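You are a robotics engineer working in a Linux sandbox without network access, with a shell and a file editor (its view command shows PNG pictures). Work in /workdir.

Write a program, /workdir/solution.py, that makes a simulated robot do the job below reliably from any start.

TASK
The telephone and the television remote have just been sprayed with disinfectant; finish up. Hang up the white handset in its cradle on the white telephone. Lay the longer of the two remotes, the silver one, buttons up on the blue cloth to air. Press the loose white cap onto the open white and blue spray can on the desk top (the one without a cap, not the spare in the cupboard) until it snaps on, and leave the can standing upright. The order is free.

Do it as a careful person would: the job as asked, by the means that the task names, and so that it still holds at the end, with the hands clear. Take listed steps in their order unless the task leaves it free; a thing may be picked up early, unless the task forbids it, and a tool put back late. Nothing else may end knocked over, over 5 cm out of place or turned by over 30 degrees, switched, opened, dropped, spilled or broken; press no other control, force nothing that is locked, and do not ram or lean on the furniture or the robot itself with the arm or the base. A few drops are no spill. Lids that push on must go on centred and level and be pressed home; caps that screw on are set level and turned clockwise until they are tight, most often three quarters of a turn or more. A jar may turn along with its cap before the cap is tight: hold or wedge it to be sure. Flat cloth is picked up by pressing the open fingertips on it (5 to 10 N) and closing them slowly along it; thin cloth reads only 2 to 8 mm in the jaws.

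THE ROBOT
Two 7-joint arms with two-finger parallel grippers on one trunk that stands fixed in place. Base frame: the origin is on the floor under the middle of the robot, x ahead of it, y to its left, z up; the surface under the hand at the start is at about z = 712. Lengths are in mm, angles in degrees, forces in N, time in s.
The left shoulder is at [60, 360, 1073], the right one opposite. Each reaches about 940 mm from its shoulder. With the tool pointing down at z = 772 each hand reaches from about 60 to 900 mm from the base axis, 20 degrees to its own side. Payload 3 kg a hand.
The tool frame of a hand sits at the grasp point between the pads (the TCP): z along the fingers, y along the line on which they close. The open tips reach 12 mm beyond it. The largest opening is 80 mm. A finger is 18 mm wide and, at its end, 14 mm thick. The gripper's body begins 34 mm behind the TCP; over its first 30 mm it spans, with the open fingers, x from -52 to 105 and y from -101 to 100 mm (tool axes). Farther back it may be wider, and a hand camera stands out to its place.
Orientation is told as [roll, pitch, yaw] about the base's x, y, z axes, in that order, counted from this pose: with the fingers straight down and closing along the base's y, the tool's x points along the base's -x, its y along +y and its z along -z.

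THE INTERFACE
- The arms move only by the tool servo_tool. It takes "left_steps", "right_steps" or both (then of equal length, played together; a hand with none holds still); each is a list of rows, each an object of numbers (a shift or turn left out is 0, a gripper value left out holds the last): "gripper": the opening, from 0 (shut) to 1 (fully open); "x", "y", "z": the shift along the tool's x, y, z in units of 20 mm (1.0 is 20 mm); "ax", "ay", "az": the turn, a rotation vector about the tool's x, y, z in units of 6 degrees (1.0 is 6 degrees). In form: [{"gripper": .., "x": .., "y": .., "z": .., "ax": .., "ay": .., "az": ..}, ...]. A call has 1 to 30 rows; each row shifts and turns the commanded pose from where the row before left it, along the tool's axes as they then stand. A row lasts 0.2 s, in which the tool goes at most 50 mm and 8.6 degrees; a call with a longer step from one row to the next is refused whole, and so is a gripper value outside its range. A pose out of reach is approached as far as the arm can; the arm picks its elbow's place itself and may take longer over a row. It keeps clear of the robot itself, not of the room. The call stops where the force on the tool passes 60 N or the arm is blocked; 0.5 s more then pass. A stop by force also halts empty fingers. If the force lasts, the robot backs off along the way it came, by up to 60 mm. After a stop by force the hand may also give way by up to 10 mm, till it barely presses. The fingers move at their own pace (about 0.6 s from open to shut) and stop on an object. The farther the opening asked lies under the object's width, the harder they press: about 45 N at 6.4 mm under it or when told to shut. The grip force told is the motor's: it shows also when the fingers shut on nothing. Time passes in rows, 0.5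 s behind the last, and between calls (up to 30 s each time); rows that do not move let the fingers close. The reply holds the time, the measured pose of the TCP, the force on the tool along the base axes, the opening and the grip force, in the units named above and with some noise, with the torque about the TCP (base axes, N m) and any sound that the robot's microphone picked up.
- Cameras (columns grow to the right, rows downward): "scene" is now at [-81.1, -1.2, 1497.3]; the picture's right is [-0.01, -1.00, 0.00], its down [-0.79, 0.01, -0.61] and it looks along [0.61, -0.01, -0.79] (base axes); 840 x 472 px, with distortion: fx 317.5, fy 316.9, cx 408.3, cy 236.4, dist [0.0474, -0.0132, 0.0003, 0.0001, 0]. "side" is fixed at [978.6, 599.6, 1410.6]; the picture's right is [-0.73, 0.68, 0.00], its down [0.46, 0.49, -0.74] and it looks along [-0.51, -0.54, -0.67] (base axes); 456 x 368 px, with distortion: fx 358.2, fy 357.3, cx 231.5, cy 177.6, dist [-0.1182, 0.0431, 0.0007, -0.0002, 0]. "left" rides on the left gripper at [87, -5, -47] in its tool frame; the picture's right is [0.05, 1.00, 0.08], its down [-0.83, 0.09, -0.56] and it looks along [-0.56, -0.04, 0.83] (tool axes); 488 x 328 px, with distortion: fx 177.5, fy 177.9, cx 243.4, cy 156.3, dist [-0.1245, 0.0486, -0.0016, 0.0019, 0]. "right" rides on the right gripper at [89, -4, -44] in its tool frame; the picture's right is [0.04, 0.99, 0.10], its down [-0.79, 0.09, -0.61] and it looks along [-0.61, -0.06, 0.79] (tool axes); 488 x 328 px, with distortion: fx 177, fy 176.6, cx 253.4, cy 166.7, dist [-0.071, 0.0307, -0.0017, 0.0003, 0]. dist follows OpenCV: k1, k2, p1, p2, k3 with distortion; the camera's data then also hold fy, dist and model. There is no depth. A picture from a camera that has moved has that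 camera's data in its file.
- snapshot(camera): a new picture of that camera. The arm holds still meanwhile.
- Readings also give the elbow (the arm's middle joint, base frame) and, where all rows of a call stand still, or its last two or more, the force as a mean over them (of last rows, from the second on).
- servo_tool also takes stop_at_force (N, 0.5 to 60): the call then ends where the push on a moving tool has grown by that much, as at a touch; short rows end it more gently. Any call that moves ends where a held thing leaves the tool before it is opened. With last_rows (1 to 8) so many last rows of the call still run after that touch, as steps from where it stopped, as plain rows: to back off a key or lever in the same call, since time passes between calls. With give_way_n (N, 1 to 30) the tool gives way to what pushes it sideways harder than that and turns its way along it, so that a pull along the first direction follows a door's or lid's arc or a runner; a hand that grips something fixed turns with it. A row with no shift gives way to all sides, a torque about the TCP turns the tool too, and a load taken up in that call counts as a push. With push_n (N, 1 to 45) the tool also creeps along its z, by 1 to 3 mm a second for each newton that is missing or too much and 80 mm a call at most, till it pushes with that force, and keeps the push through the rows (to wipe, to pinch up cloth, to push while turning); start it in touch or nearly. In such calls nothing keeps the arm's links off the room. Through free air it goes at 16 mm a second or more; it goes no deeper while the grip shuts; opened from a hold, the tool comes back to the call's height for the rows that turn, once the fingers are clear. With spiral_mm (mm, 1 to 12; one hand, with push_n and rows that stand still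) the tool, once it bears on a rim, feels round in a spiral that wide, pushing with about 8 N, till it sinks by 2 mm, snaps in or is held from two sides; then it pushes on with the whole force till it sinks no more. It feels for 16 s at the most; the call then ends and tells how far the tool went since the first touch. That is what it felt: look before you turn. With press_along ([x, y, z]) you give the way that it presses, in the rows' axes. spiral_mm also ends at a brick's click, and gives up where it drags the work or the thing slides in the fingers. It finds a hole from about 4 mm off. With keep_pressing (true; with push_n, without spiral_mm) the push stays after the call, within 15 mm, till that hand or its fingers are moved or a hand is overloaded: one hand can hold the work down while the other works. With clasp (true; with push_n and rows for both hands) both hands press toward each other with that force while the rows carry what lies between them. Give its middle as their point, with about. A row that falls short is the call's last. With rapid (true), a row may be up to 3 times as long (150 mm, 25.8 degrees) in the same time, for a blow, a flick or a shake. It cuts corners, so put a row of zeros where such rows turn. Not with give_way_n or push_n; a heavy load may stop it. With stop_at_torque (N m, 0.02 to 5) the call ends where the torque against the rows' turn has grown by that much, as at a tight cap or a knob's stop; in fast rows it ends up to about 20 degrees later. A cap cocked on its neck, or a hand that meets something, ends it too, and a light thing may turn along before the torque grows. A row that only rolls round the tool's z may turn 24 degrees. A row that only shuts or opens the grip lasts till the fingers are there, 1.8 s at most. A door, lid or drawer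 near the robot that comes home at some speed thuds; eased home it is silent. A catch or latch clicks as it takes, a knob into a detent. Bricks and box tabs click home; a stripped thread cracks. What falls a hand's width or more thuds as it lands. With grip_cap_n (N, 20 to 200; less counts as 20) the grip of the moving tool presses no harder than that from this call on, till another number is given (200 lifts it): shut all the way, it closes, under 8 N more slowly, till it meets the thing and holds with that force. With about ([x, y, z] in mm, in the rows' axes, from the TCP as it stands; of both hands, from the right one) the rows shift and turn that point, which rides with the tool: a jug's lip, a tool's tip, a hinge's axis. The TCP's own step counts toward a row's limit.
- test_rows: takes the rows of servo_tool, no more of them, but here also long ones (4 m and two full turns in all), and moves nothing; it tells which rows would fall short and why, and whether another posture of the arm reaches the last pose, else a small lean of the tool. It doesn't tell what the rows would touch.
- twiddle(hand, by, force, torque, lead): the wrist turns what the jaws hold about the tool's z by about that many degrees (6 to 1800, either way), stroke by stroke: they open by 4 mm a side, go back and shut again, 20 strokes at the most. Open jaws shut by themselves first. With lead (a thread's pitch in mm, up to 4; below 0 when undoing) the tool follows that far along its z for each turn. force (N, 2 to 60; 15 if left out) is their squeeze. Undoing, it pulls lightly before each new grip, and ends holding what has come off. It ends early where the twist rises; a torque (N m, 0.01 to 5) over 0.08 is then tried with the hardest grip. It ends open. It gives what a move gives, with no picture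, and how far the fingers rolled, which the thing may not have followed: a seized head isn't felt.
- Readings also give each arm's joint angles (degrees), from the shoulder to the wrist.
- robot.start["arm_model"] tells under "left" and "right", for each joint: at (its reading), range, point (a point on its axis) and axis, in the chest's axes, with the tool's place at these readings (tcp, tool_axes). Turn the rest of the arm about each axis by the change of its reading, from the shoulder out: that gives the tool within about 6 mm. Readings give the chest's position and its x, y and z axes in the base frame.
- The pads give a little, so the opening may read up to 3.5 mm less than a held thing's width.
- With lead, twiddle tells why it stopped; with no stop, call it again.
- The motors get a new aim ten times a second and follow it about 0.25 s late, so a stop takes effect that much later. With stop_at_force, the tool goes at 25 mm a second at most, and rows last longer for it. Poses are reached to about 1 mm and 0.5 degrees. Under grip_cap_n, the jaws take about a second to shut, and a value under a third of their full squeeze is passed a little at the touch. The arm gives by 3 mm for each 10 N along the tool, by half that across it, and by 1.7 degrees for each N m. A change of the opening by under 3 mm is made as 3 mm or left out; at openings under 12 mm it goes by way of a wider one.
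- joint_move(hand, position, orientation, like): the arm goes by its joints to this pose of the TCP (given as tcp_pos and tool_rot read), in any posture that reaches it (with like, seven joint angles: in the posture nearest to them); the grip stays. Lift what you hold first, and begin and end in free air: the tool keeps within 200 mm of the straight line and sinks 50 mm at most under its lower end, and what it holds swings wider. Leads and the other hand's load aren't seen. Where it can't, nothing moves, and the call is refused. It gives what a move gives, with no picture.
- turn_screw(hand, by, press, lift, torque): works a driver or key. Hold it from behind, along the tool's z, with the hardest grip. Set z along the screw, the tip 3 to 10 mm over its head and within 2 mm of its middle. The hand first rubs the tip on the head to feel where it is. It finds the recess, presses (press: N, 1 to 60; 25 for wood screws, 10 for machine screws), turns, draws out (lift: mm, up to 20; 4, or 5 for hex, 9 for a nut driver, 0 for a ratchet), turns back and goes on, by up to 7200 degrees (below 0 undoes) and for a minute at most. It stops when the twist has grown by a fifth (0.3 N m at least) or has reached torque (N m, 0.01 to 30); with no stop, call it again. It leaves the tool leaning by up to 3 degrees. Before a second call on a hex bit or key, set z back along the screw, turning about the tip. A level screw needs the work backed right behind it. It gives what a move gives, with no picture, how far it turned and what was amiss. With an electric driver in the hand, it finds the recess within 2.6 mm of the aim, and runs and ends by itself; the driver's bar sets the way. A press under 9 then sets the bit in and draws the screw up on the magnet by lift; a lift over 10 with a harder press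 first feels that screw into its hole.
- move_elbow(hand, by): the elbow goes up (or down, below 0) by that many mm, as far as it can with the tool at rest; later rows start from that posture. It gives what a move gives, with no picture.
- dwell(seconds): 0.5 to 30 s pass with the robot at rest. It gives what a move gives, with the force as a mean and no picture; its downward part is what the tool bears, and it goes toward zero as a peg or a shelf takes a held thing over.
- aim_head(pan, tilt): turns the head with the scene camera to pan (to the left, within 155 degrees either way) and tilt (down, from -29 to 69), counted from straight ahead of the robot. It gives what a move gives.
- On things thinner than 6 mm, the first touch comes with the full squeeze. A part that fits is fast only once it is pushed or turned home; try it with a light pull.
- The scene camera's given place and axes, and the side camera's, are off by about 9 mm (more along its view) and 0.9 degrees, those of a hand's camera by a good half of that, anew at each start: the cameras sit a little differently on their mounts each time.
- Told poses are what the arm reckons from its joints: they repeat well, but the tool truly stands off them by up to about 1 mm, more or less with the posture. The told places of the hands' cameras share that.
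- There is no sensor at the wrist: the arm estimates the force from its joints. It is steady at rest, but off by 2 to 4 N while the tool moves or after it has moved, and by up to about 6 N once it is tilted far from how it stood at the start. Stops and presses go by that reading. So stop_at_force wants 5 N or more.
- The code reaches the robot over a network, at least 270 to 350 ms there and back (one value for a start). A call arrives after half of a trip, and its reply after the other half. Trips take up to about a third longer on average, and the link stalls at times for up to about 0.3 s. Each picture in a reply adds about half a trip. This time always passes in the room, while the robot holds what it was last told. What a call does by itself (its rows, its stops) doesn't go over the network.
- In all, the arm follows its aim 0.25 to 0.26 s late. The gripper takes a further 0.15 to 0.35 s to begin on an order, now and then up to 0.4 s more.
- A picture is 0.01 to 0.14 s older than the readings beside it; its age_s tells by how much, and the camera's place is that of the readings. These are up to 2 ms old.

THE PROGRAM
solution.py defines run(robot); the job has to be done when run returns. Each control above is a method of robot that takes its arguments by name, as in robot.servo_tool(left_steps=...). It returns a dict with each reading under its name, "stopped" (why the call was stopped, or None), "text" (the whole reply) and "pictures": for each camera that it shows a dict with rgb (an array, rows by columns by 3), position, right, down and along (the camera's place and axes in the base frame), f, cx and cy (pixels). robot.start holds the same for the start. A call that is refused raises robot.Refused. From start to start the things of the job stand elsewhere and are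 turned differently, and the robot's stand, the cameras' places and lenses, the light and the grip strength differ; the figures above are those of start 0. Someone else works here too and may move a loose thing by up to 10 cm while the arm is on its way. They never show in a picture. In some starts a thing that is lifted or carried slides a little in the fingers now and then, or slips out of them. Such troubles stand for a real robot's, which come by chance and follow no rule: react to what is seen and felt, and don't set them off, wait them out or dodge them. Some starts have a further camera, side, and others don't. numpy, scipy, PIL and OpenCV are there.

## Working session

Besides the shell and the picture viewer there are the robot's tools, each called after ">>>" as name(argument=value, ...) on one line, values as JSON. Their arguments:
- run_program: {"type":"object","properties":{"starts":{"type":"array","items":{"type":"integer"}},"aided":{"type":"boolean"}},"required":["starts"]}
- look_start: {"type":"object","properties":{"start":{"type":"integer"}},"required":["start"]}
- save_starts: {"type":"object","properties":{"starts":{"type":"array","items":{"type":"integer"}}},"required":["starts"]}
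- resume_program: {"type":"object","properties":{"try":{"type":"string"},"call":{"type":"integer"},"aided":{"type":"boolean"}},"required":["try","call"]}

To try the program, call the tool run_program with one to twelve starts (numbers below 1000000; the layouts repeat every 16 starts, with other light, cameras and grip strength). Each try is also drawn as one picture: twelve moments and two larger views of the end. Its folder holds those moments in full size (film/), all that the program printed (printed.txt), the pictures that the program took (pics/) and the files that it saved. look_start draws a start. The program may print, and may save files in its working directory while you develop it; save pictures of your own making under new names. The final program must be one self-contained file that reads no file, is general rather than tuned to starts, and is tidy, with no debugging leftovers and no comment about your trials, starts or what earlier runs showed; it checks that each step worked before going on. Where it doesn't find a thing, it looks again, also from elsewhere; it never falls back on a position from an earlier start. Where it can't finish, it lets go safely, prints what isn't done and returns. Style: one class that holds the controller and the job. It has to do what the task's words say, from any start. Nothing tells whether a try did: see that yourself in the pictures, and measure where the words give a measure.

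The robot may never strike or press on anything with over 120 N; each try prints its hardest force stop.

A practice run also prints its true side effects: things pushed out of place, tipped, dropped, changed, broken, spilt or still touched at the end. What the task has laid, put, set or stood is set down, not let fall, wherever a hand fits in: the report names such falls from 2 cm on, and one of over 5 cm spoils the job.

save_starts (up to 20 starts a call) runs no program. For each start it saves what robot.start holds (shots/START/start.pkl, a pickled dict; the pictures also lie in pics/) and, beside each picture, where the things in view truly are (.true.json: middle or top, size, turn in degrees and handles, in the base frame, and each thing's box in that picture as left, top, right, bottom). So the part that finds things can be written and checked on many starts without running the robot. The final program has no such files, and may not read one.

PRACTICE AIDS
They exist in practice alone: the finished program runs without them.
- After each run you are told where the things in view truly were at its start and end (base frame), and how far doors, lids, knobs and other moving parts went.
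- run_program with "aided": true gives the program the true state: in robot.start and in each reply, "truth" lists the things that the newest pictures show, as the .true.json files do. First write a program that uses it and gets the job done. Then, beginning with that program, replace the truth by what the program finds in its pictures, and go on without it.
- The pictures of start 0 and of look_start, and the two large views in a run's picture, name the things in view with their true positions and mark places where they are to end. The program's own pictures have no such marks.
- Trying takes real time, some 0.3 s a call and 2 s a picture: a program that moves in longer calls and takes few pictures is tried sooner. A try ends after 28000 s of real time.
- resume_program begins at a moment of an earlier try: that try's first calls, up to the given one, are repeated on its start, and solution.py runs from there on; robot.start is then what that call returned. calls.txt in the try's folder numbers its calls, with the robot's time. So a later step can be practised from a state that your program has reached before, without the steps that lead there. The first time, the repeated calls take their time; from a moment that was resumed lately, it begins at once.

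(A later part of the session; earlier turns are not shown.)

```bash
cd /workdir && cat dev/p3.py
```

```text
# ---------------------------------------------------------------- the arms

SHOULDER = {hand: np.array([60.0, 360.0 * side, 1073.0]) for hand, side in SIDE.items()}
FLANGE_BACK, WRIST_OFFSET, FOREARM_OFFSET, LIMB_RADIUS = 207.0, 88.0, 62.0, 54.0
EASY_STRETCH, FULL_STRETCH = 675.0, 714.0
PALM = ((-22, -102, -110), (22, 102, -34))
HAND_BOXES = [PALM, ((-54, -48, -110), (32, 48, -49)), ((30, -28, -115), (106, 22, -36)),
              ((-60, -60, -210), (60, 60, -105))]
FINGER_ROOM, FINGERTIP = 15.0, 12.0
# Where things may be held. The pitches lean the tool about its closing line; the setbacks draw it back.
Hold = partial(Record, roll=0, yaws=(0, 180), setbacks=(0,), cost=0)
HOLDS = {
    "handset": [Hold(x=x, z=31, width=38 + (x / 27) ** 4, pitches=(0, 10, 18, 25, 32), setbacks=(0, 6))
                for x in (0, -15, 15, -28, 28, -38, 38)]
    + [Hold(x=x, z=32, width=21.5, roll=roll, pitches=(0, 15, 30), setbacks=(10,))
       for x, roll in product((0, -22, 22), (90, -90))]
    + [Hold(x=x, z=27, width=38.5, roll=180, pitches=(0, 15, 30), setbacks=(0, 6), cost=35) for x in (0, -22, 22)]
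    + [Hold(x=66.6, z=4, width=49, roll=180, yaws=(90, 270), pitches=(-34, 0, 58))],
    "remote": [Hold(x=x, z=15, width=46.5, pitches=(0, 10, 20, 30)) for x in (0, -15, 15, -30, 30, -55, 55, -75, 75)],
    "cap": [Hold(x=0, z=24, width=53.5, yaws=range(0, 360, 20), pitches=range(-180, 180, 12), setbacks=(2, 6, 10))],
}
# How things may be left on the desk for a new grasp. The cap topples by itself; the poised handset is tipped.
POISED = 52
FACES = {"handset": [turn([roll, 0, 0]) for roll in (0, POISED, -POISED, 90, -90, 180)],
         "cap": [turn([0, pitch, 0]) for pitch in (0, 108, -108)], "remote": [np.eye(3)]}


def tool_pose(pos, yaw, pitch=0.0, roll=0.0):
    return Record(pos=np.array(pos, float), axes=turn(UP * yaw) @ turn([0, pitch, 0]) @ turn([roll, 0, 0]) @ TOOL_DOWN)


def angles_of(hand, pose):
    """Yaw, pitch and roll, with the yaw counted within the range that the wrist turns through."""
    roll, pitch, yaw = Rotation.from_matrix(pose.axes @ TOOL_DOWN).as_euler("xyz", degrees=True)
    midway = heading(pose.pos - SHOULDER[hand]) - 45 * SIDE[hand]
    return np.array([midway + wrap(yaw - midway), pitch, roll])


def arm_at(hand, pose):
    """Where flange and wrist are at a tool pose, how far the arm stretches and its wrist twists."""
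    flange = pose.pos - FLANGE_BACK * pose.axes[:, 2]
    inward = unit((SHOULDER[hand] - flange) @ pose.axes * [1, 1, 0])
    wrist = flange + WRIST_OFFSET * pose.axes @ inward
    return Record(flange=flange, wrist=wrist, stretch=np.linalg.norm(wrist - SHOULDER[hand]),
                  twist=abs(wrap(heading(inward) + 45 * SIDE[hand])))


def drawn_in(hand, pose, stretch=FULL_STRETCH - 10):
    """The pose, shifted level toward the shoulder as far as is needed to reach it."""
    for _ in range(4):
        excess = max(arm_at(hand, pose).stretch - stretch, 0)
        pose = changed(pose, pos=pose.pos + excess * unit((SHOULDER[hand] - pose.pos) * [1, 1, 0]))
    return pose


def between(hand, start, end, shares):
    """Tool poses at these shares of the way from start to end."""
    first, last = angles_of(hand, start), angles_of(hand, end)
    return [tool_pose(start.pos + share * (end.pos - start.pos), *(first + share * (last - first)))
            for share in shares]


def rows_through(poses):
    steps = [relative(a, b) for a, b in zip(poses, poses[1:])]
    return [dict(zip(("x", "y", "z", "ax", "ay", "az"), np.r_[step.pos / 20, turn_of(step.axes) / 6].tolist()))
            for step in steps]


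def finger_boxes(opening):
    return [np.sort([(-10, side * opening / 2, -34), (10, side * (opening / 2 + thickness), end)], 0)
            for side in (1, -1) for thickness, end in ((14, FINGERTIP), (27, -FINGERTIP))]


def box_points(box, margin):
    """A lattice of points that fills a box and a margin round it."""
    return np.array(list(product(*np.linspace(np.subtract(box[0], margin), np.add(box[1], margin), 7).T)))


def gap_between(frame, boxes, points):
    """The least distance between points and boxes that are given relative to a frame."""
    local = ((points - frame.pos) @ frame.axes)[:, None]
    low, high = np.array(boxes).transpose(1, 0, 2)
    outside = np.maximum(np.maximum(low - local, local - high), 0)
    return float(np.sqrt((outside * outside).sum(2).min(initial=1e6)))


def box_of(thing):
    return [thing.scale * BOUNDS[thing.kind]]


def surface_of(thing):
    """Points that stand for a thing when keeping clear of it."""
    points = []
    for part in SHAPES[thing.kind]:
        rim = cv2.convexHull(part[:, :2].astype(np.float32))[:, 0]
        rim = np.vstack([rim, rim[:1]])
        run = np.r_[0, np.cumsum(np.linalg.norm(np.diff(rim, axis=0), axis=1))]
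        rim = np.column_stack([np.interp(np.arange(0, run[-1], 14), run, column) for column in rim.T])
        top = part[:, 2].max()
        rings = [(1, z) for z in np.arange(top, part[:, 2].min(), -30)] + [(0.6, top), (0.2, top)]
        points += [np.c_[rim.mean(0) + size * (rim - rim.mean(0)), np.full(len(rim), z)] for size, z in rings]
    points = np.vstack(points)
    return placed(thing, points[np.unique(np.round(points / 12), axis=0, return_index=True)[1]])


def clearances(hand, pose, opening, obstacles):
    """How far the hand, the wrist and the forearm stay from the desk and from each thing on it."""
    arm = arm_at(hand, pose)
    forearm = np.linspace(arm.wrist, 0.7 * arm.wrist + 0.3 * SHOULDER[hand], 6)
    inner_side = SIDE[hand] * unit(np.cross(arm.wrist - arm.flange, pose.axes[:, 2]))
    limbs = np.vstack([arm.flange, (arm.flange + arm.wrist) / 2, forearm, forearm + FOREARM_OFFSET * inner_side])
    lowest = min(pose.pos[2] + (HAND_BOXES * pose.axes[2]).min(1).sum(1).min(), limbs[:, 2].min() - LIMB_RADIUS)
    boxes = HAND_BOXES + finger_boxes(opening)
    return np.array([lowest - obstacles.desk]
                    + [min(gap_between(pose, boxes, points), cdist(limbs, points).min() - LIMB_RADIUS)
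                       for points in obstacles.things if level_distance(points[0], pose.pos) < 520])


def strain(hand, pose, opening, obstacles):
    """What a tool pose costs in lean, stretch, twist and nearness to things; infinite if it won't do."""
    lean = 180 - lean_of(pose)
    if lean > 62:
        return np.inf
    arm = arm_at(hand, pose)
    if arm.stretch > FULL_STRETCH or arm.twist > 152:
        return np.inf
    gaps = clearances(hand, pose, opening, obstacles)
    if gaps.min() < 5:
        return np.inf
    excesses = np.r_[lean / 17, (arm.stretch - EASY_STRETCH) / 8, (arm.twist - 115) / 20, (28 - gaps) / 5]
    return float((np.maximum(excesses, 0) ** 2).sum())


def grasps_of(thing):
    """The ways to hold a thing: tool poses relative to it, each with a hand, an opening and a cost."""
    grasps, own = [], np.vstack(SHAPES[thing.kind]) * thing.scale
    for hold in HOLDS[thing.kind]:
        point, width = np.array([hold.x, 0, hold.z]) * thing.scale, hold.width * thing.scale
        for yaw, pitch in product(hold.yaws, hold.pitches):
            axes = turn([hold.roll, 0, 0]) @ tool_pose(UP, yaw, pitch).axes
            poses = [Record(pos=point - setback * axes[:, 2], axes=axes) for setback in hold.setbacks]
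            grasps += [changed(pose, hand=hand, yaw=yaw, width=width, cost=hold.cost + (hold.x / 12) ** 2,
                               opening=min(width + FINGER_ROOM, FULL_OPENING))
                       for pose in poses if gap_between(pose, HAND_BOXES, own) > 2.5 for hand in SIDE][:2]
    return grasps


def held_by(grasp, thing):
    """A thing's pose relative to the tool that holds it by this grasp."""
    return relative(grasp, relative(thing, thing))


def presses_on(handset):
    """The ways to press fingertips on the handset's back, so as to slide it; in the form of grasps."""
    top = BOUNDS["handset"][1, 2] * handset.scale + FINGERTIP
    places = [*product((0, -25, 25), (90, 270), [46]), *product((-62, 62), (0, 180), [0])]
    return [changed(tool_pose([x * handset.scale, 0, top], yaw, pitch), hand=hand, width=None, opening=opening,
                    cost=10 + (x / 20) ** 2)
            for hand, (x, yaw, opening), pitch in product(SIDE, places, (0, 5, 10, 20, 30, 40, 48))]


def workable(thing, grasps, obstacles):
    """The grasps that work on a thing where it lies, cheapest first."""
    rated = [changed(grasp, cost=grasp.cost + strain(grasp.hand, carried(thing, grasp), grasp.opening, obstacles))
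             for grasp in grasps]
    return sorted((grasp for grasp in rated if grasp.cost < np.inf), key=lambda grasp: grasp.cost)


def swing_cost(grasp, start, end):
    """A cost for the turn of the wrist between two poses of a thing; the handset winds up its cord."""
    first, last = (angles_of(grasp.hand, carried(pose, grasp))[0] for pose in (start, end))
    return ((last - first) / (45 if start.kind == "handset" else 90)) ** 2


def swept(pose, handset):
    """Where the tool ends as it tips a poised handset onto its cups."""
    return changed(pose, pos=pose.pos - 65 * unit(handset.axes[:, 2] * [1, 1, 0]) + 26 * UP)


def transfers(thing, grasps, goals, obstacles, slack=15.0):
    """The cheapest ways to take a thing by one of its workable grasps to one of the goals."""
    found, best = [], np.inf
    for grasp, goal in product(grasps, goals):
        if grasp.cost + goal.cost > best + slack:
            continue
        if thing.kind in ROUND:
            goal = changed(goal, axes=goal.axes @ turn(UP * -grasp.yaw))
        end = carried(goal, grasp)
        cost = grasp.cost + goal.cost + strain(grasp.hand, end, grasp.opening, obstacles)
        if goal.manner == "tipped":
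            cost += strain(grasp.hand, swept(end, goal), grasp.opening, obstacles)
        if cost < np.inf:
            found.append(Record(grasp=grasp, goal=goal, cost=cost + swing_cost(grasp, thing, goal)))
            best = min(best, found[-1].cost)
    return sorted(found, key=lambda way: way.cost)


def varied(grasps):
    """The two cheapest grasps for each hand, each side from which it comes and each part of the thing."""
    groups = {}
    for grasp in sorted(grasps, key=lambda grasp: grasp.cost):
        groups.setdefault((grasp.hand, *np.round(grasp.axes[:, 1:].flat), round(grasp.pos[0] / 45)), []).append(grasp)
    return sorted((grasp for group in groups.values() for grasp in group[:2]), key=lambda grasp: grasp.cost)


def relays(thing, firsts, stops, goals, obstacles):
    """Ways to take a thing to a stop from which a new grasp has it easier to take it on toward a goal."""
    def onward_cost(grasp):
        direct = min(strain(grasp.hand, carried(goal, grasp), grasp.opening, obstacles) for goal in goals[:18])
        return grasp.cost + min(direct, 70) + max(118 - lean_of(grasp), 0)

    def from_above(grasps, pose):
        return [grasp for grasp in grasps if pose.axes[2] @ grasp.axes[:, 2] < -0.47]

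    def prospect(pose):
        return min((grasp.cost + (swing_cost(grasp, pose, goals[0]) if len(goals) == 1 else 0)
                    for grasp in workable(pose, from_above(seconds, pose), obstacles)), default=np.inf)

    seconds = varied(changed(grasp, cost=onward_cost(grasp)) for grasp in grasps_of(thing))
    hopes = [(stop.cost + from_above(seconds, stop.outcome)[0].cost, stop) for stop in stops if from_above(firsts, stop)]
    found, best, present = [], np.inf, prospect(thing)
    for hope, stop in sorted(hopes, key=lambda pair: pair[0]):
        if hope + firsts[0].cost > best + 10:
            break
        for way in transfers(thing, from_above(firsts, stop), [stop], obstacles, 0)[:1]:
            if way.cost + hope - stop.cost < best + 10 and (onward := prospect(stop.outcome)) < present - 10:
                found.append(changed(way, cost=way.cost + onward))
                best = min(best, found[-1].cost)
    return found


def way_is_clear(hand, start, end, held, opening, obstacles, margin):
    """Whether the hand and what it moves stay clear of the obstacles between two tool poses."""
    everything = np.vstack(obstacles.things)
    for pose in between(hand, start, end, np.linspace(0, 1, 21)):
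        pose = drawn_in(hand, pose, FULL_STRETCH)
        if min(*clearances(hand, pose, opening, obstacles),
               gap_between(carried(pose, held), box_of(held), everything)) < margin:
            return False
    return True


def slides_freely(thing, stop, points):
    """Whether a thing can be drawn over the desk to a stop, by less than a third of a turn, past these points."""
    swing = wrap(heading(stop.axes[:, 0]) - heading(thing.axes[:, 0]))
    leeway = min(gap_between(thing, box_of(thing), points) - 2, 8)
    poses = (Record(pos=thing.pos + share * (stop.pos - thing.pos), axes=turn(UP * share * swing) @ thing.axes)
             for share in np.arange(0.1, 1, 0.1))
    return abs(swing) < 120 and all(gap_between(pose, box_of(thing), points) > max(leeway, 0) for pose in poses)
```

```bash
cd /workdir && cat dev/p4.py
```

```text
# ---------------------------------------------------------------- the job

STEPS = {"handset": "hanging up the handset", "cap": "capping the spray can",
         "remote": "laying the remote on the cloth"}
BASE_OF = {"handset": "phone", "cap": "can", "remote": "cloth"}
SEATS = {"phone": CRADLE, "can": CAP_SEAT, "cloth": CLOTH_TOP}
PARKED = {hand: tool_pose([330, 600 * side, 1150], 0) for hand, side in SIDE.items()}
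REST_POSTURE = [-20, -38, -15, 140, -10, 76, -32]
SURVEY = [(-80, 260, 0, 10), (90, 220, -90, 25), (70, 20, -175, 35), (-120, 20, -60, 0)]  # x, y, yaw, pitch
HOME = {"handset": Record(sound="click", forces=(10, 15)), "cap": Record(sound="snap", forces=(14, 20, 26, 32, 38, 45))}
RUN_UPS = [(-150, 60, 0), (-150, 0, 0), (-80, 0, 0)]
TRIES = 7


def debug(*words):  # DEBUG
    with open("debug.txt", "a") as file:  # DEBUG
        print(*words, file=file)  # DEBUG


class DeskJob:
    """The controller and the job. A step that goes wrong raises RuntimeError and is tried anew."""

    def __init__(self, robot):
        self.robot = robot
        self.now = robot.start
        self.mounts = {}
        self.desk, self.scale = 750.0, 1.06
        self.middle = np.array([650.0, 0.0, self.desk])
        self.things = {}
        self.clutter = np.zeros((0, 3))
        self.load, self.tried = None, []
        self.fallen, self.gone_home = set(), set()

    def run(self):
        undone = list(STEPS)
        if self.keep_trying(self.get_bearings, 2):
            undone = [kind for kind in STEPS if not self.keep_trying(partial(self.work_on, kind), TRIES)]
        self.withdraw()
        print("Not done: " + "; ".join(STEPS[kind] for kind in undone) if undone else "All done.")

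    def keep_trying(self, step, tries):
        """Repeat a step till it reports success. It is told whether the try before went wrong."""
        troubled = False
        for _ in range(tries):
            try:
                if step(troubled):
                    return True
                troubled = False
            except (RuntimeError, self.robot.Refused) as trouble:
                print(f"Trouble: {trouble}")
                debug("TROUBLE", self.now["t"], trouble)
                self.withdraw()
                troubled = True
        return False

    # ------------------------------------------------------------ moving

    def call(self, control, **arguments):
        self.now = getattr(self.robot, control)(**arguments)
        self.gone_home |= {kind for kind, home in HOME.items() if home.sound in str(self.now.get("heard"))}
        if self.now.get("heard"):  # DEBUG
            debug("heard", self.now["t"], self.now["heard"])
        if self.load and ("left the tool" in str(self.now["stopped"]) or self.opening(self.load.hand) < 10):
            kind = self.give_up_load().held.kind
            self.things[kind] = changed(at_height(self.things[kind], self.desk), sure=False)
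            if not (kind == "cap" and kind in self.gone_home):
                self.fallen.add(kind)
            raise RuntimeError(f"the {kind} slipped out of the fingers")

    def opening(self, hand):
        return self.now[f"{hand}_gripper_width"]

    def pose(self, hand):
        return tool_pose(self.now[f"{hand}_tcp_pos"], *self.now[f"{hand}_tool_rot"][::-1])

    def travel_height(self):
        return self.desk + BOUNDS["can"][1, 2] * self.scale + 75

    def steer(self, hand, goal, step=45.0, touch=None):
        start = self.pose(hand)
        swing = np.linalg.norm(angles_of(hand, goal) - angles_of(hand, start))
        count = max(np.linalg.norm(goal.pos - start.pos) / step, swing / 7.5)
        shares = np.linspace(0, 1, int(count * (1 if touch else 1.5)) + 2)
        poses = between(hand, start, goal, shares if touch else shares ** 2 * (3 - 2 * shares))
        rows = rows_through([start, *(drawn_in(hand, pose, FULL_STRETCH + 1) for pose in poses[1:])])
        for first in range(0, len(rows), 30):
            self.call("servo_tool", **{f"{hand}_steps": rows[first:first + 30]},
                      **({"stop_at_force": touch} if touch else {}))
            if self.now["stopped"]:
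                if touch and "as much as was asked" in self.now["stopped"]:
                    return True
                raise RuntimeError(self.now["stopped"])
        self.call("dwell", seconds=0.5)
        return False

    def move(self, hand, goal, step=45.0, touch=None):
        """Go to a pose in rows of at most step mm. With touch, stop at that force and return True."""
        for _ in range(2):
            if self.steer(hand, goal, step, touch):
                return True
            miss = relative(drawn_in(hand, goal, FULL_STRETCH + 1), self.pose(hand))
            if np.linalg.norm(miss.pos) < 4:
                break
            debug("missed", hand, self.now["t"], miss.pos.round(1), turn_of(miss.axes).round(1), goal.pos.round())
        if np.linalg.norm(miss.pos) > 12 or np.linalg.norm(turn_of(miss.axes)) > 5:
            raise RuntimeError(f"the {hand} hand did not get where it was sent")
        return False

    def ease_to(self, hand, goal):
        """Go to a pose among the things, where nothing should be touched on the way."""
        if self.move(hand, goal, step=10, touch=10):
            raise RuntimeError(f"the {hand} hand met something on its way")

    def rise(self, hand):
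        if self.pose(hand).pos[2] < self.travel_height() - 10:
            self.move(hand, at_height(self.pose(hand), self.travel_height()), step=30)

    def travel(self, hand, goal):
        """Take the empty hand over the things to a high pose, with the other hand out of the way."""
        self.park(OTHER[hand])
        self.rise(hand)
        self.move(hand, drawn_in(hand, goal))

    def park(self, hand):
        """Take a hand out of the way, and unwind the arm if its joints have wandered off."""
        if np.linalg.norm(self.pose(hand).pos - PARKED[hand].pos) > 20:
            self.rise(hand)
            self.steer(hand, PARKED[hand])
            if np.abs(np.subtract(self.now[f"{hand}_joint angles"], REST_POSTURE)).max() > 20:
                self.call("joint_move", hand=hand, position=PARKED[hand].pos.tolist(), orientation=[0, 0, 0],
                          like=REST_POSTURE)
            self.set_opening(hand, FULL_OPENING)

    def park_both(self):
        for hand in SIDE:
            self.park(hand)

    def set_opening(self, hand, opening):
        if abs(opening - self.opening(hand)) > 1:
            self.call("servo_tool", **{f"{hand}_steps": [{"gripper": opening / FULL_OPENING}]})

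    def press(self, hand, force, rows=({"z": 0.0},) * 3):
        """Push straight down with this force, through the rows."""
        down = self.pose(hand).axes.T @ -UP
        self.call("servo_tool", **{f"{hand}_steps": list(rows)}, push_n=force, press_along=down.tolist())

    def can_follow(self, hand, waypoints):
        poses = [self.pose(hand)]
        for waypoint in waypoints:
            legs = between(hand, poses[-1], waypoint, np.linspace(0.2, 1, 5))
            poses += [drawn_in(hand, pose, FULL_STRETCH + 1) for pose in legs]
        return "fall short" not in self.robot.test_rows(**{f"{hand}_steps": rows_through(poses)})["text"]

    def withdraw(self):
        """Put back whatever is still held, and park both hands."""
        for action in (self.put_back, self.leave_here, *(partial(self.park, hand) for hand in [*SIDE] * 2)):
            try:
                action()
            except (RuntimeError, self.robot.Refused) as trouble:
                print(f"Trouble while withdrawing: {trouble}")

    # ------------------------------------------------------------ looking

    def look(self, camera):
        """A new view, with the robot's own parts masked. The fingers don't hide what they hold."""
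        view = make_view(camera, self.robot.snapshot(camera=camera)["pictures"][camera])
        remount(view, self.mounts.get(camera, np.zeros(6)))
        for hand in SIDE:
            pose = self.pose(hand)
            fingers = [] if self.load else finger_boxes(self.opening(hand))
            for box in fingers + ([PALM] if hand == camera else HAND_BOXES):
                blank(view, pose.pos + box_points(box, 1.5 if self.mounts else 6) @ pose.axes.T)
            if hand != camera:
                arm = arm_at(hand, pose)
                joints = [arm.flange, arm.wrist, self.now[f"{hand}_elbow"], SHOULDER[hand]]
                for ends in zip(joints, joints[1:]):
                    blank(view, np.vstack([box_points((end, end), 65) for end in ends]))
        return view

    def head_view(self, point):
        self.call("aim_head", pan=heading(point), tilt=47.0)
        self.call("dwell", seconds=0.5)
        return self.look("scene")

    def hand_view(self, hand, point, swing=0.0):
        """A view of a point from above, with the camera swung round it by this angle."""
        yaw = heading(point - SHOULDER[hand]) - SIDE[hand] * swing
        above = tool_pose(point - 30 * turn(UP * yaw)[:, 0], yaw, 15)
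        self.travel(hand, drawn_in(hand, at_height(above, self.travel_height() + 15), EASY_STRETCH + 20))
        return self.look(hand)

    def views_of(self, point):
        """Views of a point from three sides by the nearer hand, and one from the head."""
        hand = min(SIDE, key=lambda hand: max(level_distance(point, SHOULDER[hand]), 800)
                   + 0.1 * level_distance(point, self.pose(hand).pos))
        views = [self.hand_view(hand, point, swing) for swing in (110, 30, -60)]
        return views + [self.head_view(point)]

    def end_view(self, cap):
        """A close, slanted view of one end of a cap that lies on its side."""
        obstacles, choices = self.obstacles(cap.kind), []
        for hand, swing, back, height in product(SIDE, (0, -30, 30), (60, 0), (70, 130, 200, 270)):
            yaw = heading(cap.axes[:, 2]) + swing
            pose = tool_pose(centre_of(cap) + turn(UP * yaw) @ [-back, 0, height], yaw)
            cost = strain(hand, pose, FULL_OPENING, obstacles) + (abs(swing) + height - back) / 20
            choices.append(Record(hand=hand, pose=drawn_in(hand, pose), cost=min(cost, 1000 - height)))
        best = min(choices, key=lambda choice: choice.cost)
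        self.travel(best.hand, at_height(best.pose, self.travel_height()))
        self.ease_to(best.hand, best.pose)
        return self.look(best.hand)

    def survey_views(self):
        self.park_both()
        views = [self.head_view(self.middle)]
        centre = np.array([340 + 0.4 * self.middle[0], 0.7 * self.middle[1], self.travel_height() + 15])
        for (hand, side), (x, y, yaw, pitch) in product(SIDE.items(), SURVEY):
            self.travel(hand, tool_pose(centre + [x, side * y, 0], side * yaw, pitch))
            views.append(self.look(hand))
        return views

    def whole_desk(self, step=4.0):
        return grid(self.middle, (400, 640), step, self.desk)

    def spot_cloth(self):
        """Find the cloth from the head and from a hand; the two sight lines give its height."""
        sights = []
        for aside in (0, 300, -300):
            head = self.head_view(self.middle + [0, aside, 0])
            cloth = find_cloth([head], self.whole_desk(), self.scale)
            if cloth:
                hand = self.hand_view("left", cloth.pos + [60, 100 + aside / 4, 0], 70)
                again = find_cloth([hand], grid(cloth.pos, (300, 300), 4, self.desk), self.scale)
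                if again:
                    sights = [(head.pos, cloth.pos), (hand.pos, again.pos)]
                    break
                self.park("left")
        if not sights:
            raise RuntimeError("the blue cloth is not to be seen")
        across = [np.eye(3) - np.outer(unit(end - eye), unit(end - eye)) for eye, end in sights]
        return np.linalg.solve(sum(across), sum(matrix @ eye for matrix, (eye, _) in zip(across, sights)))

    def get_bearings(self, _troubled):
        """Measure the cameras' mounts, the desk's height and the workplace's scale; find the things."""
        self.park_both()
        cloth = self.spot_cloth()
        self.middle, self.desk = cloth + [200, -150, 0], float(np.clip(cloth[2], 620, 870))
        views = self.survey_views()
        pairs = match_patches(views, self.whole_desk(1.5) + UP * 12)
        if len(pairs) < 60:
            raise RuntimeError("the cameras' pictures don't match up")
        self.mounts = solve_mounts(views, pairs)
        self.desk = lowest_level(views, pairs, self.desk)
        sized = [self.find(kind, views, self.whole_desk(), growth=0.05) for kind in ("handset", "phone", "cap")]
        if not any(sized):
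            raise RuntimeError("none of the white things is to be seen")
        self.scale = float(np.median([thing.scale for thing in sized if thing]))
        self.take_stock(views, [*STEPS, *BASE_OF.values()])
        debug("bearings", round(self.desk, 1), round(self.scale, 3), {k: t.pos.round().tolist() for k, t in self.things.items() if t and "can" in k})
        return True

    def take_stock(self, views, kinds):
        """Find these things anywhere on the desk, along with what stands and lies in the way."""
        desk = self.whole_desk()
        self.things["green can"] = next(iter(candidates(views, "green can", desk, self.scale)), None)
        for kind in kinds:
            self.things[kind] = self.find(kind, views, desk)
        known = [thing for thing in self.things.values() if thing and thing.kind != "black can"]
        front = min(thing.pos[0] for thing in known) + 40
        for number, can in enumerate(candidates(views, "black can", desk[desk[:, 0, 0] > front], self.scale, 3)):
            apart = all(gap_between(thing, box_of(thing), can.pos[None]) > 60 for thing in known)
            self.things[f"black can {number}"] = can if apart and can.likeness > 0.12 else None
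        bare = [without(view, *filter(None, self.things.values())) for view in views]
        low = desk + UP * 10
        self.clutter = low[::2, ::2][binary_opening(light_map(bare, low, 0.25) > 0.3, iterations=4)[::2, ::2]]

    def find(self, kind, views, area, growth=0.0):
        """Search an area of the desk for a thing; None if it isn't there."""
        if kind == "cloth":
            return find_cloth(views, area, self.scale)
        guesses = self.guesses(kind, views, area)
        fits = [fit_outline(views, guess, freedoms(shift=10, rise=0.7, yaw=5, growth=growth)) for guess in guesses]
        if fits and kind in ATTITUDES and not growth:
            fits += fit_tumbled(views, [guesses[np.argmax([merit_of(fit) for fit in fits])]])
            for height in (0, 16, 34):
                if max(fits, key=merit_of).support < 0.65:
                    fits += fit_tumbled(views, self.guesses(kind, views, area + UP * height))
        best = max(fits, key=merit_of, default=None)
        debug("find", kind, [(f.pos.round(1).tolist(), round(lean_of(f)), round(f.support, 2), round(float(f.likeness), 2)) for f in sorted(fits, key=merit_of)[:-4:-1]])
< truncated lines 291-478 >
...rror(f"neither hand has a free way to move the {kind}")

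    # ------------------------------------------------------------ handling

    def work_on(self, kind, troubled):
        """Make one move toward a step's end, look at the outcome, and tell whether the step is done."""
        base = BASE_OF[kind]
        if troubled or not (self.things[kind] and self.things[base] and self.things[kind].sure):
            self.locate(kind, base)
            if self.is_done(kind):
                return True
        way = self.plan(kind)
        if kind in HOME and self.in_place(kind):
            self.press_on_top(kind, way.grasp)
        elif way.goal.manner == "slid":
            self.slide(kind, way)
        else:
            self.take(kind, way.grasp)
            self.put(way.goal)
        self.locate(*([kind, base] if way.goal.base else [kind]))
        return self.is_done(kind)

    def in_place(self, kind):
        """Whether a thing is where it belongs. One that fell there is still to be set down properly."""
        thing, base = self.things[kind], levelled(self.things[BASE_OF[kind]])
        off = thing.pos - placed(base, SEATS[base.kind])
        debug("in place?", self.now["t"], kind, off.round(1), round(lean_of(thing), 1), self.gone_home, getattr(thing, "buttons_up", None))
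        return (np.hypot(*off[:2]) < (35 if kind == "remote" else 6) and abs(off[2]) < 5 and lean_of(thing) < 5
                and kind not in self.fallen)

    def is_done(self, kind):
        return self.in_place(kind) and (kind in self.gone_home if kind in HOME else self.things[kind].buttons_up)

    def approach(self, kind, grasp):
        """Bring the hand to just over a grasp, checking on the way that the thing is still there."""
        hand = grasp.hand
        self.travel(hand, at_height(carried(levelled(self.things[kind]), grasp), self.travel_height()))
        self.set_opening(hand, grasp.opening)
        for height in (90, 35, 22):
            seen, view = self.things[kind], self.look(hand)
            if fit_outline([view], seen, freedoms(1), (2,)).seen > 30:
                seen = self.follow(seen, [view], 0.35)
            if not seen:
                raise RuntimeError(f"the {kind} is no longer where it was")
            self.things[kind] = seen
            self.ease_to(hand, raised(carried(levelled(seen), grasp), height))

    def drag(self, hand, pose, force):
        """Go level to a pose while pressing down."""
        start = self.pose(hand)
        poses = between(hand, start, at_height(pose, start.pos[2]), np.linspace(0, 1, 31))
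        self.press(hand, force, rows_through(poses))

    def slide(self, kind, way):
        """Draw a thing over the desk, in the grip or under the fingertips, so that its cord can't get under it."""
        hand = way.grasp.hand
        if way.grasp.width:
            self.take(kind, way.grasp)
            self.drag(hand, self.tool_for(way.goal), 6)
            debug("dragged", (carried(self.pose(hand), self.load.held).pos - way.goal.pos).round(1), self.now[f"{hand}_force"])
            self.let_go()
            return
        self.approach(kind, way.grasp)
        if not self.move(hand, raised(carried(levelled(self.things[kind]), way.grasp), -6), step=3, touch=5):
            raise RuntimeError(f"the fingertips missed the {kind}")
        self.drag(hand, carried(way.goal, way.grasp), 9)
        self.things[kind] = way.goal
        self.stand_clear(hand)

    def press_on_top(self, kind, grasp):
        """Press a thing home with the shut fingertips."""
        hand, pose = grasp.hand, carried(levelled(self.things[kind]), grasp)
        self.travel(hand, at_height(pose, self.travel_height()))
        self.set_opening(hand, 0)
        if self.move(hand, pose, step=3, touch=5):
            self.press_home(hand, kind)
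        self.stand_clear(hand)

    def stand_clear(self, hand):
        self.move(hand, raised(self.pose(hand), 40), step=10)
        self.rise(hand)
        self.set_opening(hand, FULL_OPENING)

    def take(self, kind, grasp):
        self.approach(kind, grasp)
        self.gone_home.discard(kind)
        hand, thing = grasp.hand, levelled(self.things[kind])
        self.ease_to(hand, carried(thing, grasp))
        self.set_opening(hand, 0)
        self.load = Record(hand=hand, opening=grasp.opening, held=held_by(grasp, thing),
                           origin=changed(thing, base=None, manner="set"))
        debug("take", kind, self.opening(hand), round(grasp.width, 1), self.now[f"{hand}_finger_force"], relative(carried(thing, grasp), self.pose(hand)).pos.round(1))
        if abs(self.opening(hand) - grasp.width) > 6:
            self.let_go()
            raise RuntimeError(f"the fingers did not close properly on the {kind}")

    def give_up_load(self):
        """Note where the held thing is as it leaves the hand."""
        load, self.load = self.load, None
        self.things[load.held.kind] = carried(self.pose(load.hand), load.held)
        return load

    def let_go(self):
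        if self.load:
            load = self.give_up_load()
            self.set_opening(load.hand, load.opening)
            self.stand_clear(load.hand)

    def put_back(self):
        if self.load:
            self.put(self.load.origin)

    def leave_here(self):
        """Lower whatever is held till it rests on something, and let go."""
        if self.load:
            try:
                self.move(self.load.hand, at_height(self.pose(self.load.hand), self.desk), step=5, touch=6)
            finally:
                self.let_go()

    def tool_for(self, goal):
        """The tool pose that brings the held thing to this pose."""
        return carried(goal, relative(self.load.held, Record(pos=np.zeros(3), axes=np.eye(3))))

    def check_load(self):
        """Measure how the held thing now sits in the fingers; returns the view, with it masked."""
        view, tool, held = self.look(self.load.hand), self.pose(self.load.hand), self.load.held
        x, y, z = tool.axes.T
        still = np.zeros(3)
        moves = [np.r_[shift, spin, 0] for shift, spin in
                 ((4 * x, still), (0.8 * y, still), (4 * z, still), (still, 3 * y), (still, 0.7 * z))]
        fits = []
        for pitch, along, out in product((0, -7, 7, -14, 14, -22, 22), (0, -7, 7), (0, 6)):
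            guess = carried(tool, carried(Record(pos=np.array([along, 0, out]), axes=turn([0, pitch, 0])), held))
            fit = relative(tool, fit_outline([view], guess, moves, (5, 4, 3, 2, 2)))
            slid = relative(held, fit)
            fits.append(changed(fit, merit=fit.support - 0.005 * np.linalg.norm([*slid.pos, *turn_of(slid.axes)])))
            if fit.support > 0.93:
                break
        best = max(fits, key=lambda fit: fit.merit)
        debug("load", self.now["t"], (best.pos - held.pos).round(1), turn_of(best.axes @ held.axes.T).round(1), round(best.support, 2), round(fits[0].support, 2))
        if best.support > 0.4:
            self.load.held = best
        return without(view, carried(tool, self.load.held))

    def check_base(self, goal, view):
        """Make sure that the phone or can is still under the held thing; returns the goal anew."""
        hand, before = self.load.hand, self.things[goal.base]
        mark, support = (changed(before, kind="dome"), 0.55) if goal.base == "can" else (before, 0.35)
        base = self.follow(mark, [view], support)
        if not base:
            over = self.pose(hand)
            self.move(hand, changed(over, pos=over.pos - 130 * unit(over.axes[:, 0] * [1, 1, 0]) + 20 * UP), step=25)
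            base = self.follow(mark, [self.check_load()], support)
            self.move(hand, over, step=25)
        if not base:
            raise RuntimeError(f"the {goal.base} is no longer where it was")
        self.things[goal.base] = changed(base, kind=goal.base)
        return carried(levelled(base), relative(levelled(before), goal))

    def carry_over(self, goal, clearance, cord_pull):
        """Lift the held thing as little as will clear everything, and carry it over its goal.

        The handset comes in low from behind, so that its cord trails it instead of lying under it.
        """
        hand, held = self.load.hand, self.load.held
        start, end = self.pose(hand), self.tool_for(raised(goal, clearance))
        is_clear = partial(way_is_clear, hand, held=held, opening=self.load.opening,
                           obstacles=self.obstacles(held.kind), margin=22)
        z = max(start.pos[2] + 45, end.pos[2], self.desk + (150 if held.kind == "handset" else 0))
        while z < self.travel_height() and not is_clear(at_height(start, z), at_height(end, z)):
            z += 15
        self.move(hand, raised(start, 30), step=8)
        self.move(hand, at_height(start, z), step=20)
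        self.move(hand, at_height(end, z), step=25)
        debug("carry", self.now["t"], round(z - self.desk), self.now[f"{hand}_force"])
        for offset in RUN_UPS if goal.base == "phone" else ():
            behind = changed(goal, pos=placed(goal, offset))
            low = self.tool_for(raised(behind, clearance))
            span = level_distance(placed(behind, CORD_PLUG), placed(self.things["phone"], CORD_SOCKET))
            high = at_height(low, max(z, self.desk + np.sqrt(max((cord_pull * self.scale) ** 2 - span ** 2, 0))))
            if is_clear(self.pose(hand), high) and is_clear(high, low) and is_clear(low, end):
                self.move(hand, high, step=25)
                debug("run-up", offset, round(high.pos[2] - self.desk), self.now[f"{hand}_force"])
                self.check_load()
                self.move(hand, self.tool_for(raised(behind, clearance + 30)), step=20)
                self.ease_to(hand, self.tool_for(raised(behind, clearance)))
                break
        self.check_load()
        self.ease_to(hand, self.tool_for(raised(goal, clearance)))

    def set_down(self, goal, cord_pull=0.0):
        """Carry the held thing to a goal and lower it by touch; tells whether it got all the way down."""
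        hand, kind = self.load.hand, self.load.held.kind
        rim = self.scale * (BOUNDS["can"][1, 2] - CAP_SEAT[2] if goal.base == "can" else 8)
        self.carry_over(goal, rim + 35, cord_pull)
        view = self.check_load()
        if goal.base in ("phone", "can"):
            goal = self.check_base(goal, view)
        self.gone_home.discard(kind)
        if self.move(hand, self.tool_for(raised(goal, rim + 12)), step=5, touch=8):
            debug("met early", self.now["t"], (carried(self.pose(hand), self.load.held).pos - goal.pos).round(1))
            return False
        self.check_load()
        self.ease_to(hand, self.tool_for(raised(goal, rim + 12)))
        touched = self.move(hand, self.tool_for(raised(goal, -8)), step=2.5, touch=5)
        debug("touch", self.now["t"], kind, touched, (carried(self.pose(hand), self.load.held).pos - goal.pos).round(1), self.now[f"{hand}_force"])
        if not touched or self.height_over(goal) > 12:
            return False
        self.press(hand, 7)
        debug("put", self.now["t"], kind, (carried(self.pose(hand), self.load.held).pos - goal.pos).round(1), self.now[f"{hand}_force"])
        return self.height_over(goal) < 4

    def height_over(self, goal):
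        return carried(self.pose(self.load.hand), self.load.held).pos[2] - goal.pos[2]

    def slip_off(self, goal):
        """Draw the held thing off whatever it has come down on, to the bare desk beside its goal."""
        hand, obstacles, taken = self.load.hand, self.obstacles(goal.kind), self.taken_ground(goal.kind)
        for x, y in ((40, 0), (80, 0), (40, 50), (40, -50), (-40, 0)):
            spot = changed(goal, pos=goal.pos + turn(UP * heading(goal.axes[:, 0])) @ [x, y, 0])
            if (self.height_over(goal) < 20 and gap_between(spot, box_of(spot), taken) > 8
                    and strain(hand, self.tool_for(spot), self.load.opening, obstacles) < np.inf):
                self.drag(hand, self.tool_for(spot), 6)
                self.check_load()
                debug("slip off", x, y, round(self.height_over(goal), 1))
                if self.height_over(goal) < 4:
                    return True
        return False

    def put(self, goal):
        """Set the held thing down at a goal, press it home and let go. On the desk, a spot nearby will do."""
        hand, kind = self.load.hand, self.load.held.kind
        if goal.base:
            is_down = any(self.set_down(goal, cord_pull) for cord_pull in (270, 305, 340))
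        else:
            is_down = self.set_down(goal) or self.slip_off(goal)
        if not is_down:
            raise RuntimeError(f"the {kind} does not come down on the {goal.base or 'desk'}")
        self.fallen.discard(kind)
        if kind in HOME and goal.base:
            self.press_home(hand, kind)
        elif goal.manner == "tipped":
            self.tip_over(goal)
        self.let_go()

    def tip_over(self, goal):
        """Open the grip bit by bit while sweeping on, so that the upper finger tips the handset onto its cups."""
        hand = self.give_up_load().hand
        rows = rows_through(between(hand, self.pose(hand), swept(self.pose(hand), goal), np.linspace(0, 1, 16)))
        for number, row in enumerate(rows[:8], 1):
            row["gripper"] = (self.opening(hand) + 3.2 * number) / FULL_OPENING
        self.call("servo_tool", **{f"{hand}_steps": rows})
        self.things[goal.kind] = goal.outcome
        self.stand_clear(hand)

    def press_home(self, hand, kind):
        """Press harder and harder till the thing is heard to go home, then ease off."""
        for force in HOME[kind].forces:
            if kind not in self.gone_home:
                self.press(hand, force)
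                debug("press", force, self.pose(hand).pos, self.now[f"{hand}_force"])
        if kind not in self.gone_home:
            self.steer(hand, raised(self.pose(hand), -6), step=1, touch=7)
            debug("press more", self.pose(hand).pos, self.now[f"{hand}_force"])
        self.press(hand, 4)
        debug("eased", self.pose(hand).pos, self.now[f"{hand}_force"])


class Recorder:  # DEBUG
    def __init__(self, robot):  # DEBUG
        self.robot, self.start, self.Refused = robot, robot.start, robot.Refused  # DEBUG
        self.note("start", {}, robot.start)  # DEBUG
    def note(self, name, arguments, reply):  # DEBUG
        import pickle  # DEBUG
        pictures = {c: {k: v for k, v in p.items() if k != "rgb"} for c, p in (reply.get("pictures") or {}).items()}  # DEBUG
        with open("replies.pkl", "ab") as file:  # DEBUG
            pickle.dump((name, arguments, {**reply, "pictures": pictures}), file)  # DEBUG
        return reply  # DEBUG
    def __getattr__(self, name):  # DEBUG
        return lambda **arguments: self.note(name, arguments, getattr(self.robot, name)(**arguments))  # DEBUG
def run(robot):
    robot = Recorder(robot)  # DEBUG
    DeskJob(robot).run()
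```

```bash
cd /workdir && sed -n 290,480p dev/p4.py
```

```text
        debug("find", kind, [(f.pos.round(1).tolist(), round(lean_of(f)), round(f.support, 2), round(float(f.likeness), 2)) for f in sorted(fits, key=merit_of)[:-4:-1]])
        if best is None or best.support < (0.33 if kind == "can" else 0.47):
            return None
        return fit_outline(views, right_way_round(views, best), freedoms(3, 0.7, 0, 2, growth), (3, 2))

    def guesses(self, kind, views, area):
        """Where a thing may be; round parts of the other things don't count."""
        return [guess for guess in candidates(views, kind, area, self.scale) if kind not in ROUND or all(
            gap_between(other, box_of(other), at_height(guess, other.pos[2] + 10).pos[None])
            for other in self.others(kind))]

    def follow(self, thing, views, support=0.45):
        """A thing's pose anew, if the views show it about where it was; else None."""
        if thing.kind == "cloth":
            return find_cloth(views, grid(thing.pos, (260, 260), 4, self.desk), self.scale)
        spatial = len(views) > 1
        fit = fit_outline(views, thing, freedoms(2, 1.5 * spatial, 0.7 * spatial, 1.5), (4, 3, 2, 2))
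        if fit.support < 0.7:
            loose = fit_outline(views, thing, freedoms(6, 6 * spatial, 6 * spatial, 3), (12, 8, 8, 5, 5, 3, 2, 2))
            fit = loose if loose.support > fit.support + 0.1 else fit
        debug("follow", self.now["t"], thing.kind, fit.pos.round(1), (fit.pos - thing.pos).round(1), round(heading(fit.axes[:, 0]), 1), "lean", round(lean_of(fit), 1), round(fit.support, 2), fit.seen)
        return fit if fit.support > support and fit.seen > 20 else None

    def seek_near(self, last, views):
        """A thing's pose anew, where it was or nearby; None if the views don't show it."""
        followed = self.follow(last, views)
        if followed and (last.kind not in STEPS or followed.support > 0.7):
            return followed
        found = self.find(last.kind, views, grid(last.pos, (230, 230), 4, self.desk))
        return found if not followed or found and found.support > followed.support + 0.12 else followed

    def locate(self, *kinds):
        """Look afresh at these things; search nearby, then the whole desk, for any that has gone."""
        views, aim = [], None
        for kind in kinds:
            last, found = self.things.get(kind), None
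            if last:
                if aim is None or level_distance(aim, last.pos) > 120:
                    views, aim = self.views_of(last.pos), last.pos
                found = self.seek_near(last, views)
            self.things[kind] = found
            if not found:
                views, aim = self.survey_views(), None
                self.take_stock(views, [kind])
            if not self.things[kind]:
                raise RuntimeError(f"the {kind} is not to be seen")
            self.things[kind] = self.examine(self.things[kind], views)
            views = [without(view, self.things[kind]) for view in views]

    def examine(self, thing, views):
        """A thing, with what its outline leaves open settled: which way round and which way up it is."""
        if thing.kind == "remote":
            return changed(thing, sure=True, buttons_up=shows_buttons(views, thing))
        if thing.kind == "cap" and 45 < lean_of(thing) < 135:
            ends = [self.end_view(way) for way in (thing, turned_round(thing))]
            thing = self.follow(thing, ends + views) or thing
            debug("ends", [[round(hollowness(view, way), 2) for view in ends + views] for way in (thing, turned_round(thing))])
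            return right_way_round(ends + views, thing)
        return thing if thing.sure else right_way_round(views, thing)

    # ------------------------------------------------------------ planning

    def others(self, kind):
        return [thing for thing in self.things.values() if thing and thing.kind not in (kind, "cloth")]

    def obstacles(self, kind):
        return Record(desk=self.desk, things=[surface_of(thing) for thing in self.others(kind)])

    def goals_of(self, thing):
        """The poses in which a thing may end, each with a cost."""
        cord = self.inspect_cloth() if thing.kind == "remote" else None
        base = levelled(self.things[BASE_OF[thing.kind]])
        seat = changed(thing, pos=placed(base, SEATS[base.kind]), axes=base.axes, cost=0.0, base=base.kind, manner="set")
        if thing.kind == "handset":
            return [seat]
        if thing.kind == "cap":
            return [changed(seat, axes=turn(UP * yaw)) for yaw in range(0, 360, 20)]
        goals = []
        for x, y, yaw in product((0, -14, 14), (0, -14, 14), range(0, 360, 15)):
            goal = changed(seat, pos=seat.pos + [x, y, 0], axes=base.axes @ turn(UP * yaw))
            crowding = max(20 - gap_between(goal, box_of(goal), cord), 0)
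            goal.cost = (x * x + y * y) / 60 + (wrap(yaw - 45, 90) / 30) ** 2 + (crowding / 3) ** 2
            goals.append(goal)
        return sorted(goals, key=lambda goal: goal.cost)

    def inspect_cloth(self):
        """Look where the cloth lies by now; returns points of the cord, if that lies on or near it."""
        view = without(self.head_view(self.things["cloth"].pos), self.things["remote"])
        cloth = self.follow(self.things["cloth"], [view])
        if not cloth:
            raise RuntimeError("the cloth is no longer where it was")
        self.things["cloth"] = cloth
        around = grid(cloth.pos + [80, 0, 0], (160, 200), 4, self.desk + 10)
        return around[(light_map([view], around) > 0.45) & (blue_map([view], around) < 0.15)]

    def taken_ground(self, kind):
        """Points of everything on the desk but this thing and its cord."""
        thing, cloth = self.things[kind], self.things["cloth"]
        apart = np.linalg.norm(self.clutter - placed(thing, CORD_PLUG), axis=1) > (90 if kind == "handset" else 0)
        return np.vstack([*self.obstacles(kind).things, self.clutter[apart], *([surface_of(cloth)] if cloth else [])])

    def free_poses(self, thing, attitudes, step):
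        """Poses of a thing on the bare desk, within the rectangle that the things of the job span."""
        spread = np.vstack([surface_of(self.things[kind]) for kind in [*STEPS, *BASE_OF.values()] if self.things[kind]])
        points = grid(thing.pos, (450, 450), step, self.desk).reshape(-1, 3)
        points = points[((points > spread.min(0) + [90, 0, -50]) & (points < spread.max(0) + [0, 50, 0])).all(1)]
        taken = self.taken_ground(thing.kind)
        models = [resting(thing, axes, np.zeros(3)) for axes in attitudes]
        poses = (changed(model, pos=model.pos + point) for point, model in product(points, models))
        return [pose for pose in poses if gap_between(pose, box_of(pose), taken) > 0.4 * step]

    def stops_for(self, thing, goal):
        """Poses in which a thing may be left on its way to a goal, each with its outcome and a cost."""
        faces = [face for face in FACES[thing.kind] if lean_of(Record(axes=face)) < lean_of(thing) + 25]
        attitudes = [turn(UP * yaw) @ face for yaw, face in product(range(0, 360, 20), faces)]
        stops = []
        for pose in self.free_poses(thing, attitudes, 75 if thing.kind == "cap" else 30 if len(faces) == 1 else 50):
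            cost = 22 + (level_distance(pose.pos, thing.pos) + level_distance(pose.pos, goal.pos)) / 60
            stop = changed(pose, base=None, manner="set", outcome=pose, cost=cost)
            if thing.kind == "handset":
                upright = changed(at_height(pose, self.desk), axes=turn(UP * heading(pose.axes[:, 0])))
                stop.cost += self.cord_cost(thing, upright) + (turn_of(relative(goal, upright).axes)[2] / 60) ** 2
                if round(lean_of(pose)) == POISED:
                    stop.manner, stop.outcome = "tipped", upright
            stops.append(stop)
        return [stop for stop in stops if stop.cost < np.inf]

    def cord_cost(self, handset, stop):
        """A cost for the cord lying under the handset at a stop; infinite if it's short or sweeps a can."""
        socket = placed(self.things["phone"], CORD_SOCKET)
        before, after = (np.linspace(socket, placed(pose, CORD_PLUG), 15) for pose in (handset, stop))
        if level_distance(socket, after[-1]) > max(level_distance(socket, before[-1]), 310 * self.scale):
            return np.inf
        cans = np.reshape([thing.pos for thing in self.things.values() if thing and thing.kind in CAN_FRONT], (-1, 3))
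        gaps = [cdist(cord, cans).min(initial=500) for cord in np.linspace(before, after, 6)]
        if min(gaps) < min(gaps[0] - 5, 55):
            return np.inf
        cups = placed(stop, [(-67, 0, 0), (67, 0, 0)])
        return (max(60 - cdist(cups, np.vstack([before[:11], after[:11]])).min(), 0) / 15) ** 2

    def doubt(self, pose, opening):
        """A cost for fingers that would come down on clutter, and for a grasp like one tried before."""
        cost = sum(2 * max(6 - gap_between(pose, [box], self.clutter), 0) for box in finger_boxes(opening))
        for off in (relative(earlier, pose) for earlier in self.tried):
            cost += 10 * np.exp(-off.pos @ off.pos / 400) * (1 + (np.linalg.norm(turn_of(off.axes)) < 15))
        return cost

    def grasps_now(self, thing, grasps, obstacles):
        rated = [changed(grasp, cost=grasp.cost + self.doubt(carried(thing, grasp), grasp.opening))
                 for grasp in workable(thing, grasps, obstacles)]
        return sorted(rated, key=lambda grasp: grasp.cost)

    def ways_of(self, thing, obstacles):
        """Ways to move a thing to its goal or, where that is awkward, to a better place to take it from."""
        goals, grasps = self.goals_of(thing), self.grasps_now(thing, grasps_of(thing), obstacles)
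        ways = transfers(thing, grasps, goals, obstacles)
        if ways and ways[0].cost < 30:
            return ways
        stops = self.stops_for(thing, goals[0])
        if thing.kind == "handset" and lean_of(thing) < 10 and thing.pos[2] < self.desk + 12:
            root = placed(self.things["phone"], np.linspace(CORD_SOCKET, CORD_SOCKET - [100, 0, 0], 5))
            taken = np.vstack([self.taken_ground(thing.kind), root])
            slides = [changed(stop, manner="slid") for stop in stops if slides_freely(thing, stop, taken)]
            short = [stop for stop in slides
                     if level_distance(stop.pos, thing.pos) < 220 and stop.axes[:, 0] @ thing.axes[:, 0] > 0.4]
            ways += relays(thing, self.grasps_now(thing, presses_on(thing), obstacles), short, goals, obstacles)
            stops = slides + [changed(stop, cost=stop.cost + 20) for stop in stops]
        return ways + relays(thing, grasps if thing.kind in ROUND else varied(grasps), stops, goals, obstacles)

    def plan(self, kind):
        """The cheapest way to move a thing that the arm can follow."""
        self.park_both()
        thing, obstacles = levelled(self.things[kind]), self.obstacles(kind)
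        for way in sorted(self.ways_of(thing, obstacles), key=lambda way: way.cost)[:60]:
            grasp = way.grasp
            start, end = carried(thing, grasp), carried(way.goal, grasp)
            high = [at_height(pose, self.travel_height()) for pose in (start, end)]
            if way.goal.manner != "slid":
                waypoints = [high[0], start, *high, end]
            elif way_is_clear(grasp.hand, start, end, held_by(grasp, thing), grasp.opening, obstacles, 2):
                waypoints = [high[0], start, end, high[1]]
            else:
                continue
            ok = self.can_follow(grasp.hand, waypoints)
            debug("plan", kind, ok, grasp.hand, way.goal.manner, "cost", round(way.cost), "at", grasp.pos.round(), grasp.width and round(grasp.width), angles_of(grasp.hand, start).round(), angles_of(grasp.hand, end).round(), "to", way.goal.pos.round(), round(heading(way.goal.axes[:, 0])), round(lean_of(way.goal)), way.goal.base, round(arm_at(grasp.hand, start).stretch), round(arm_at(grasp.hand, end).stretch))
            if ok:
                self.tried.append(start)
                return way
        raise RuntimeError(f"neither hand has a free way to move the {kind}")

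    # ------------------------------------------------------------ handling
```

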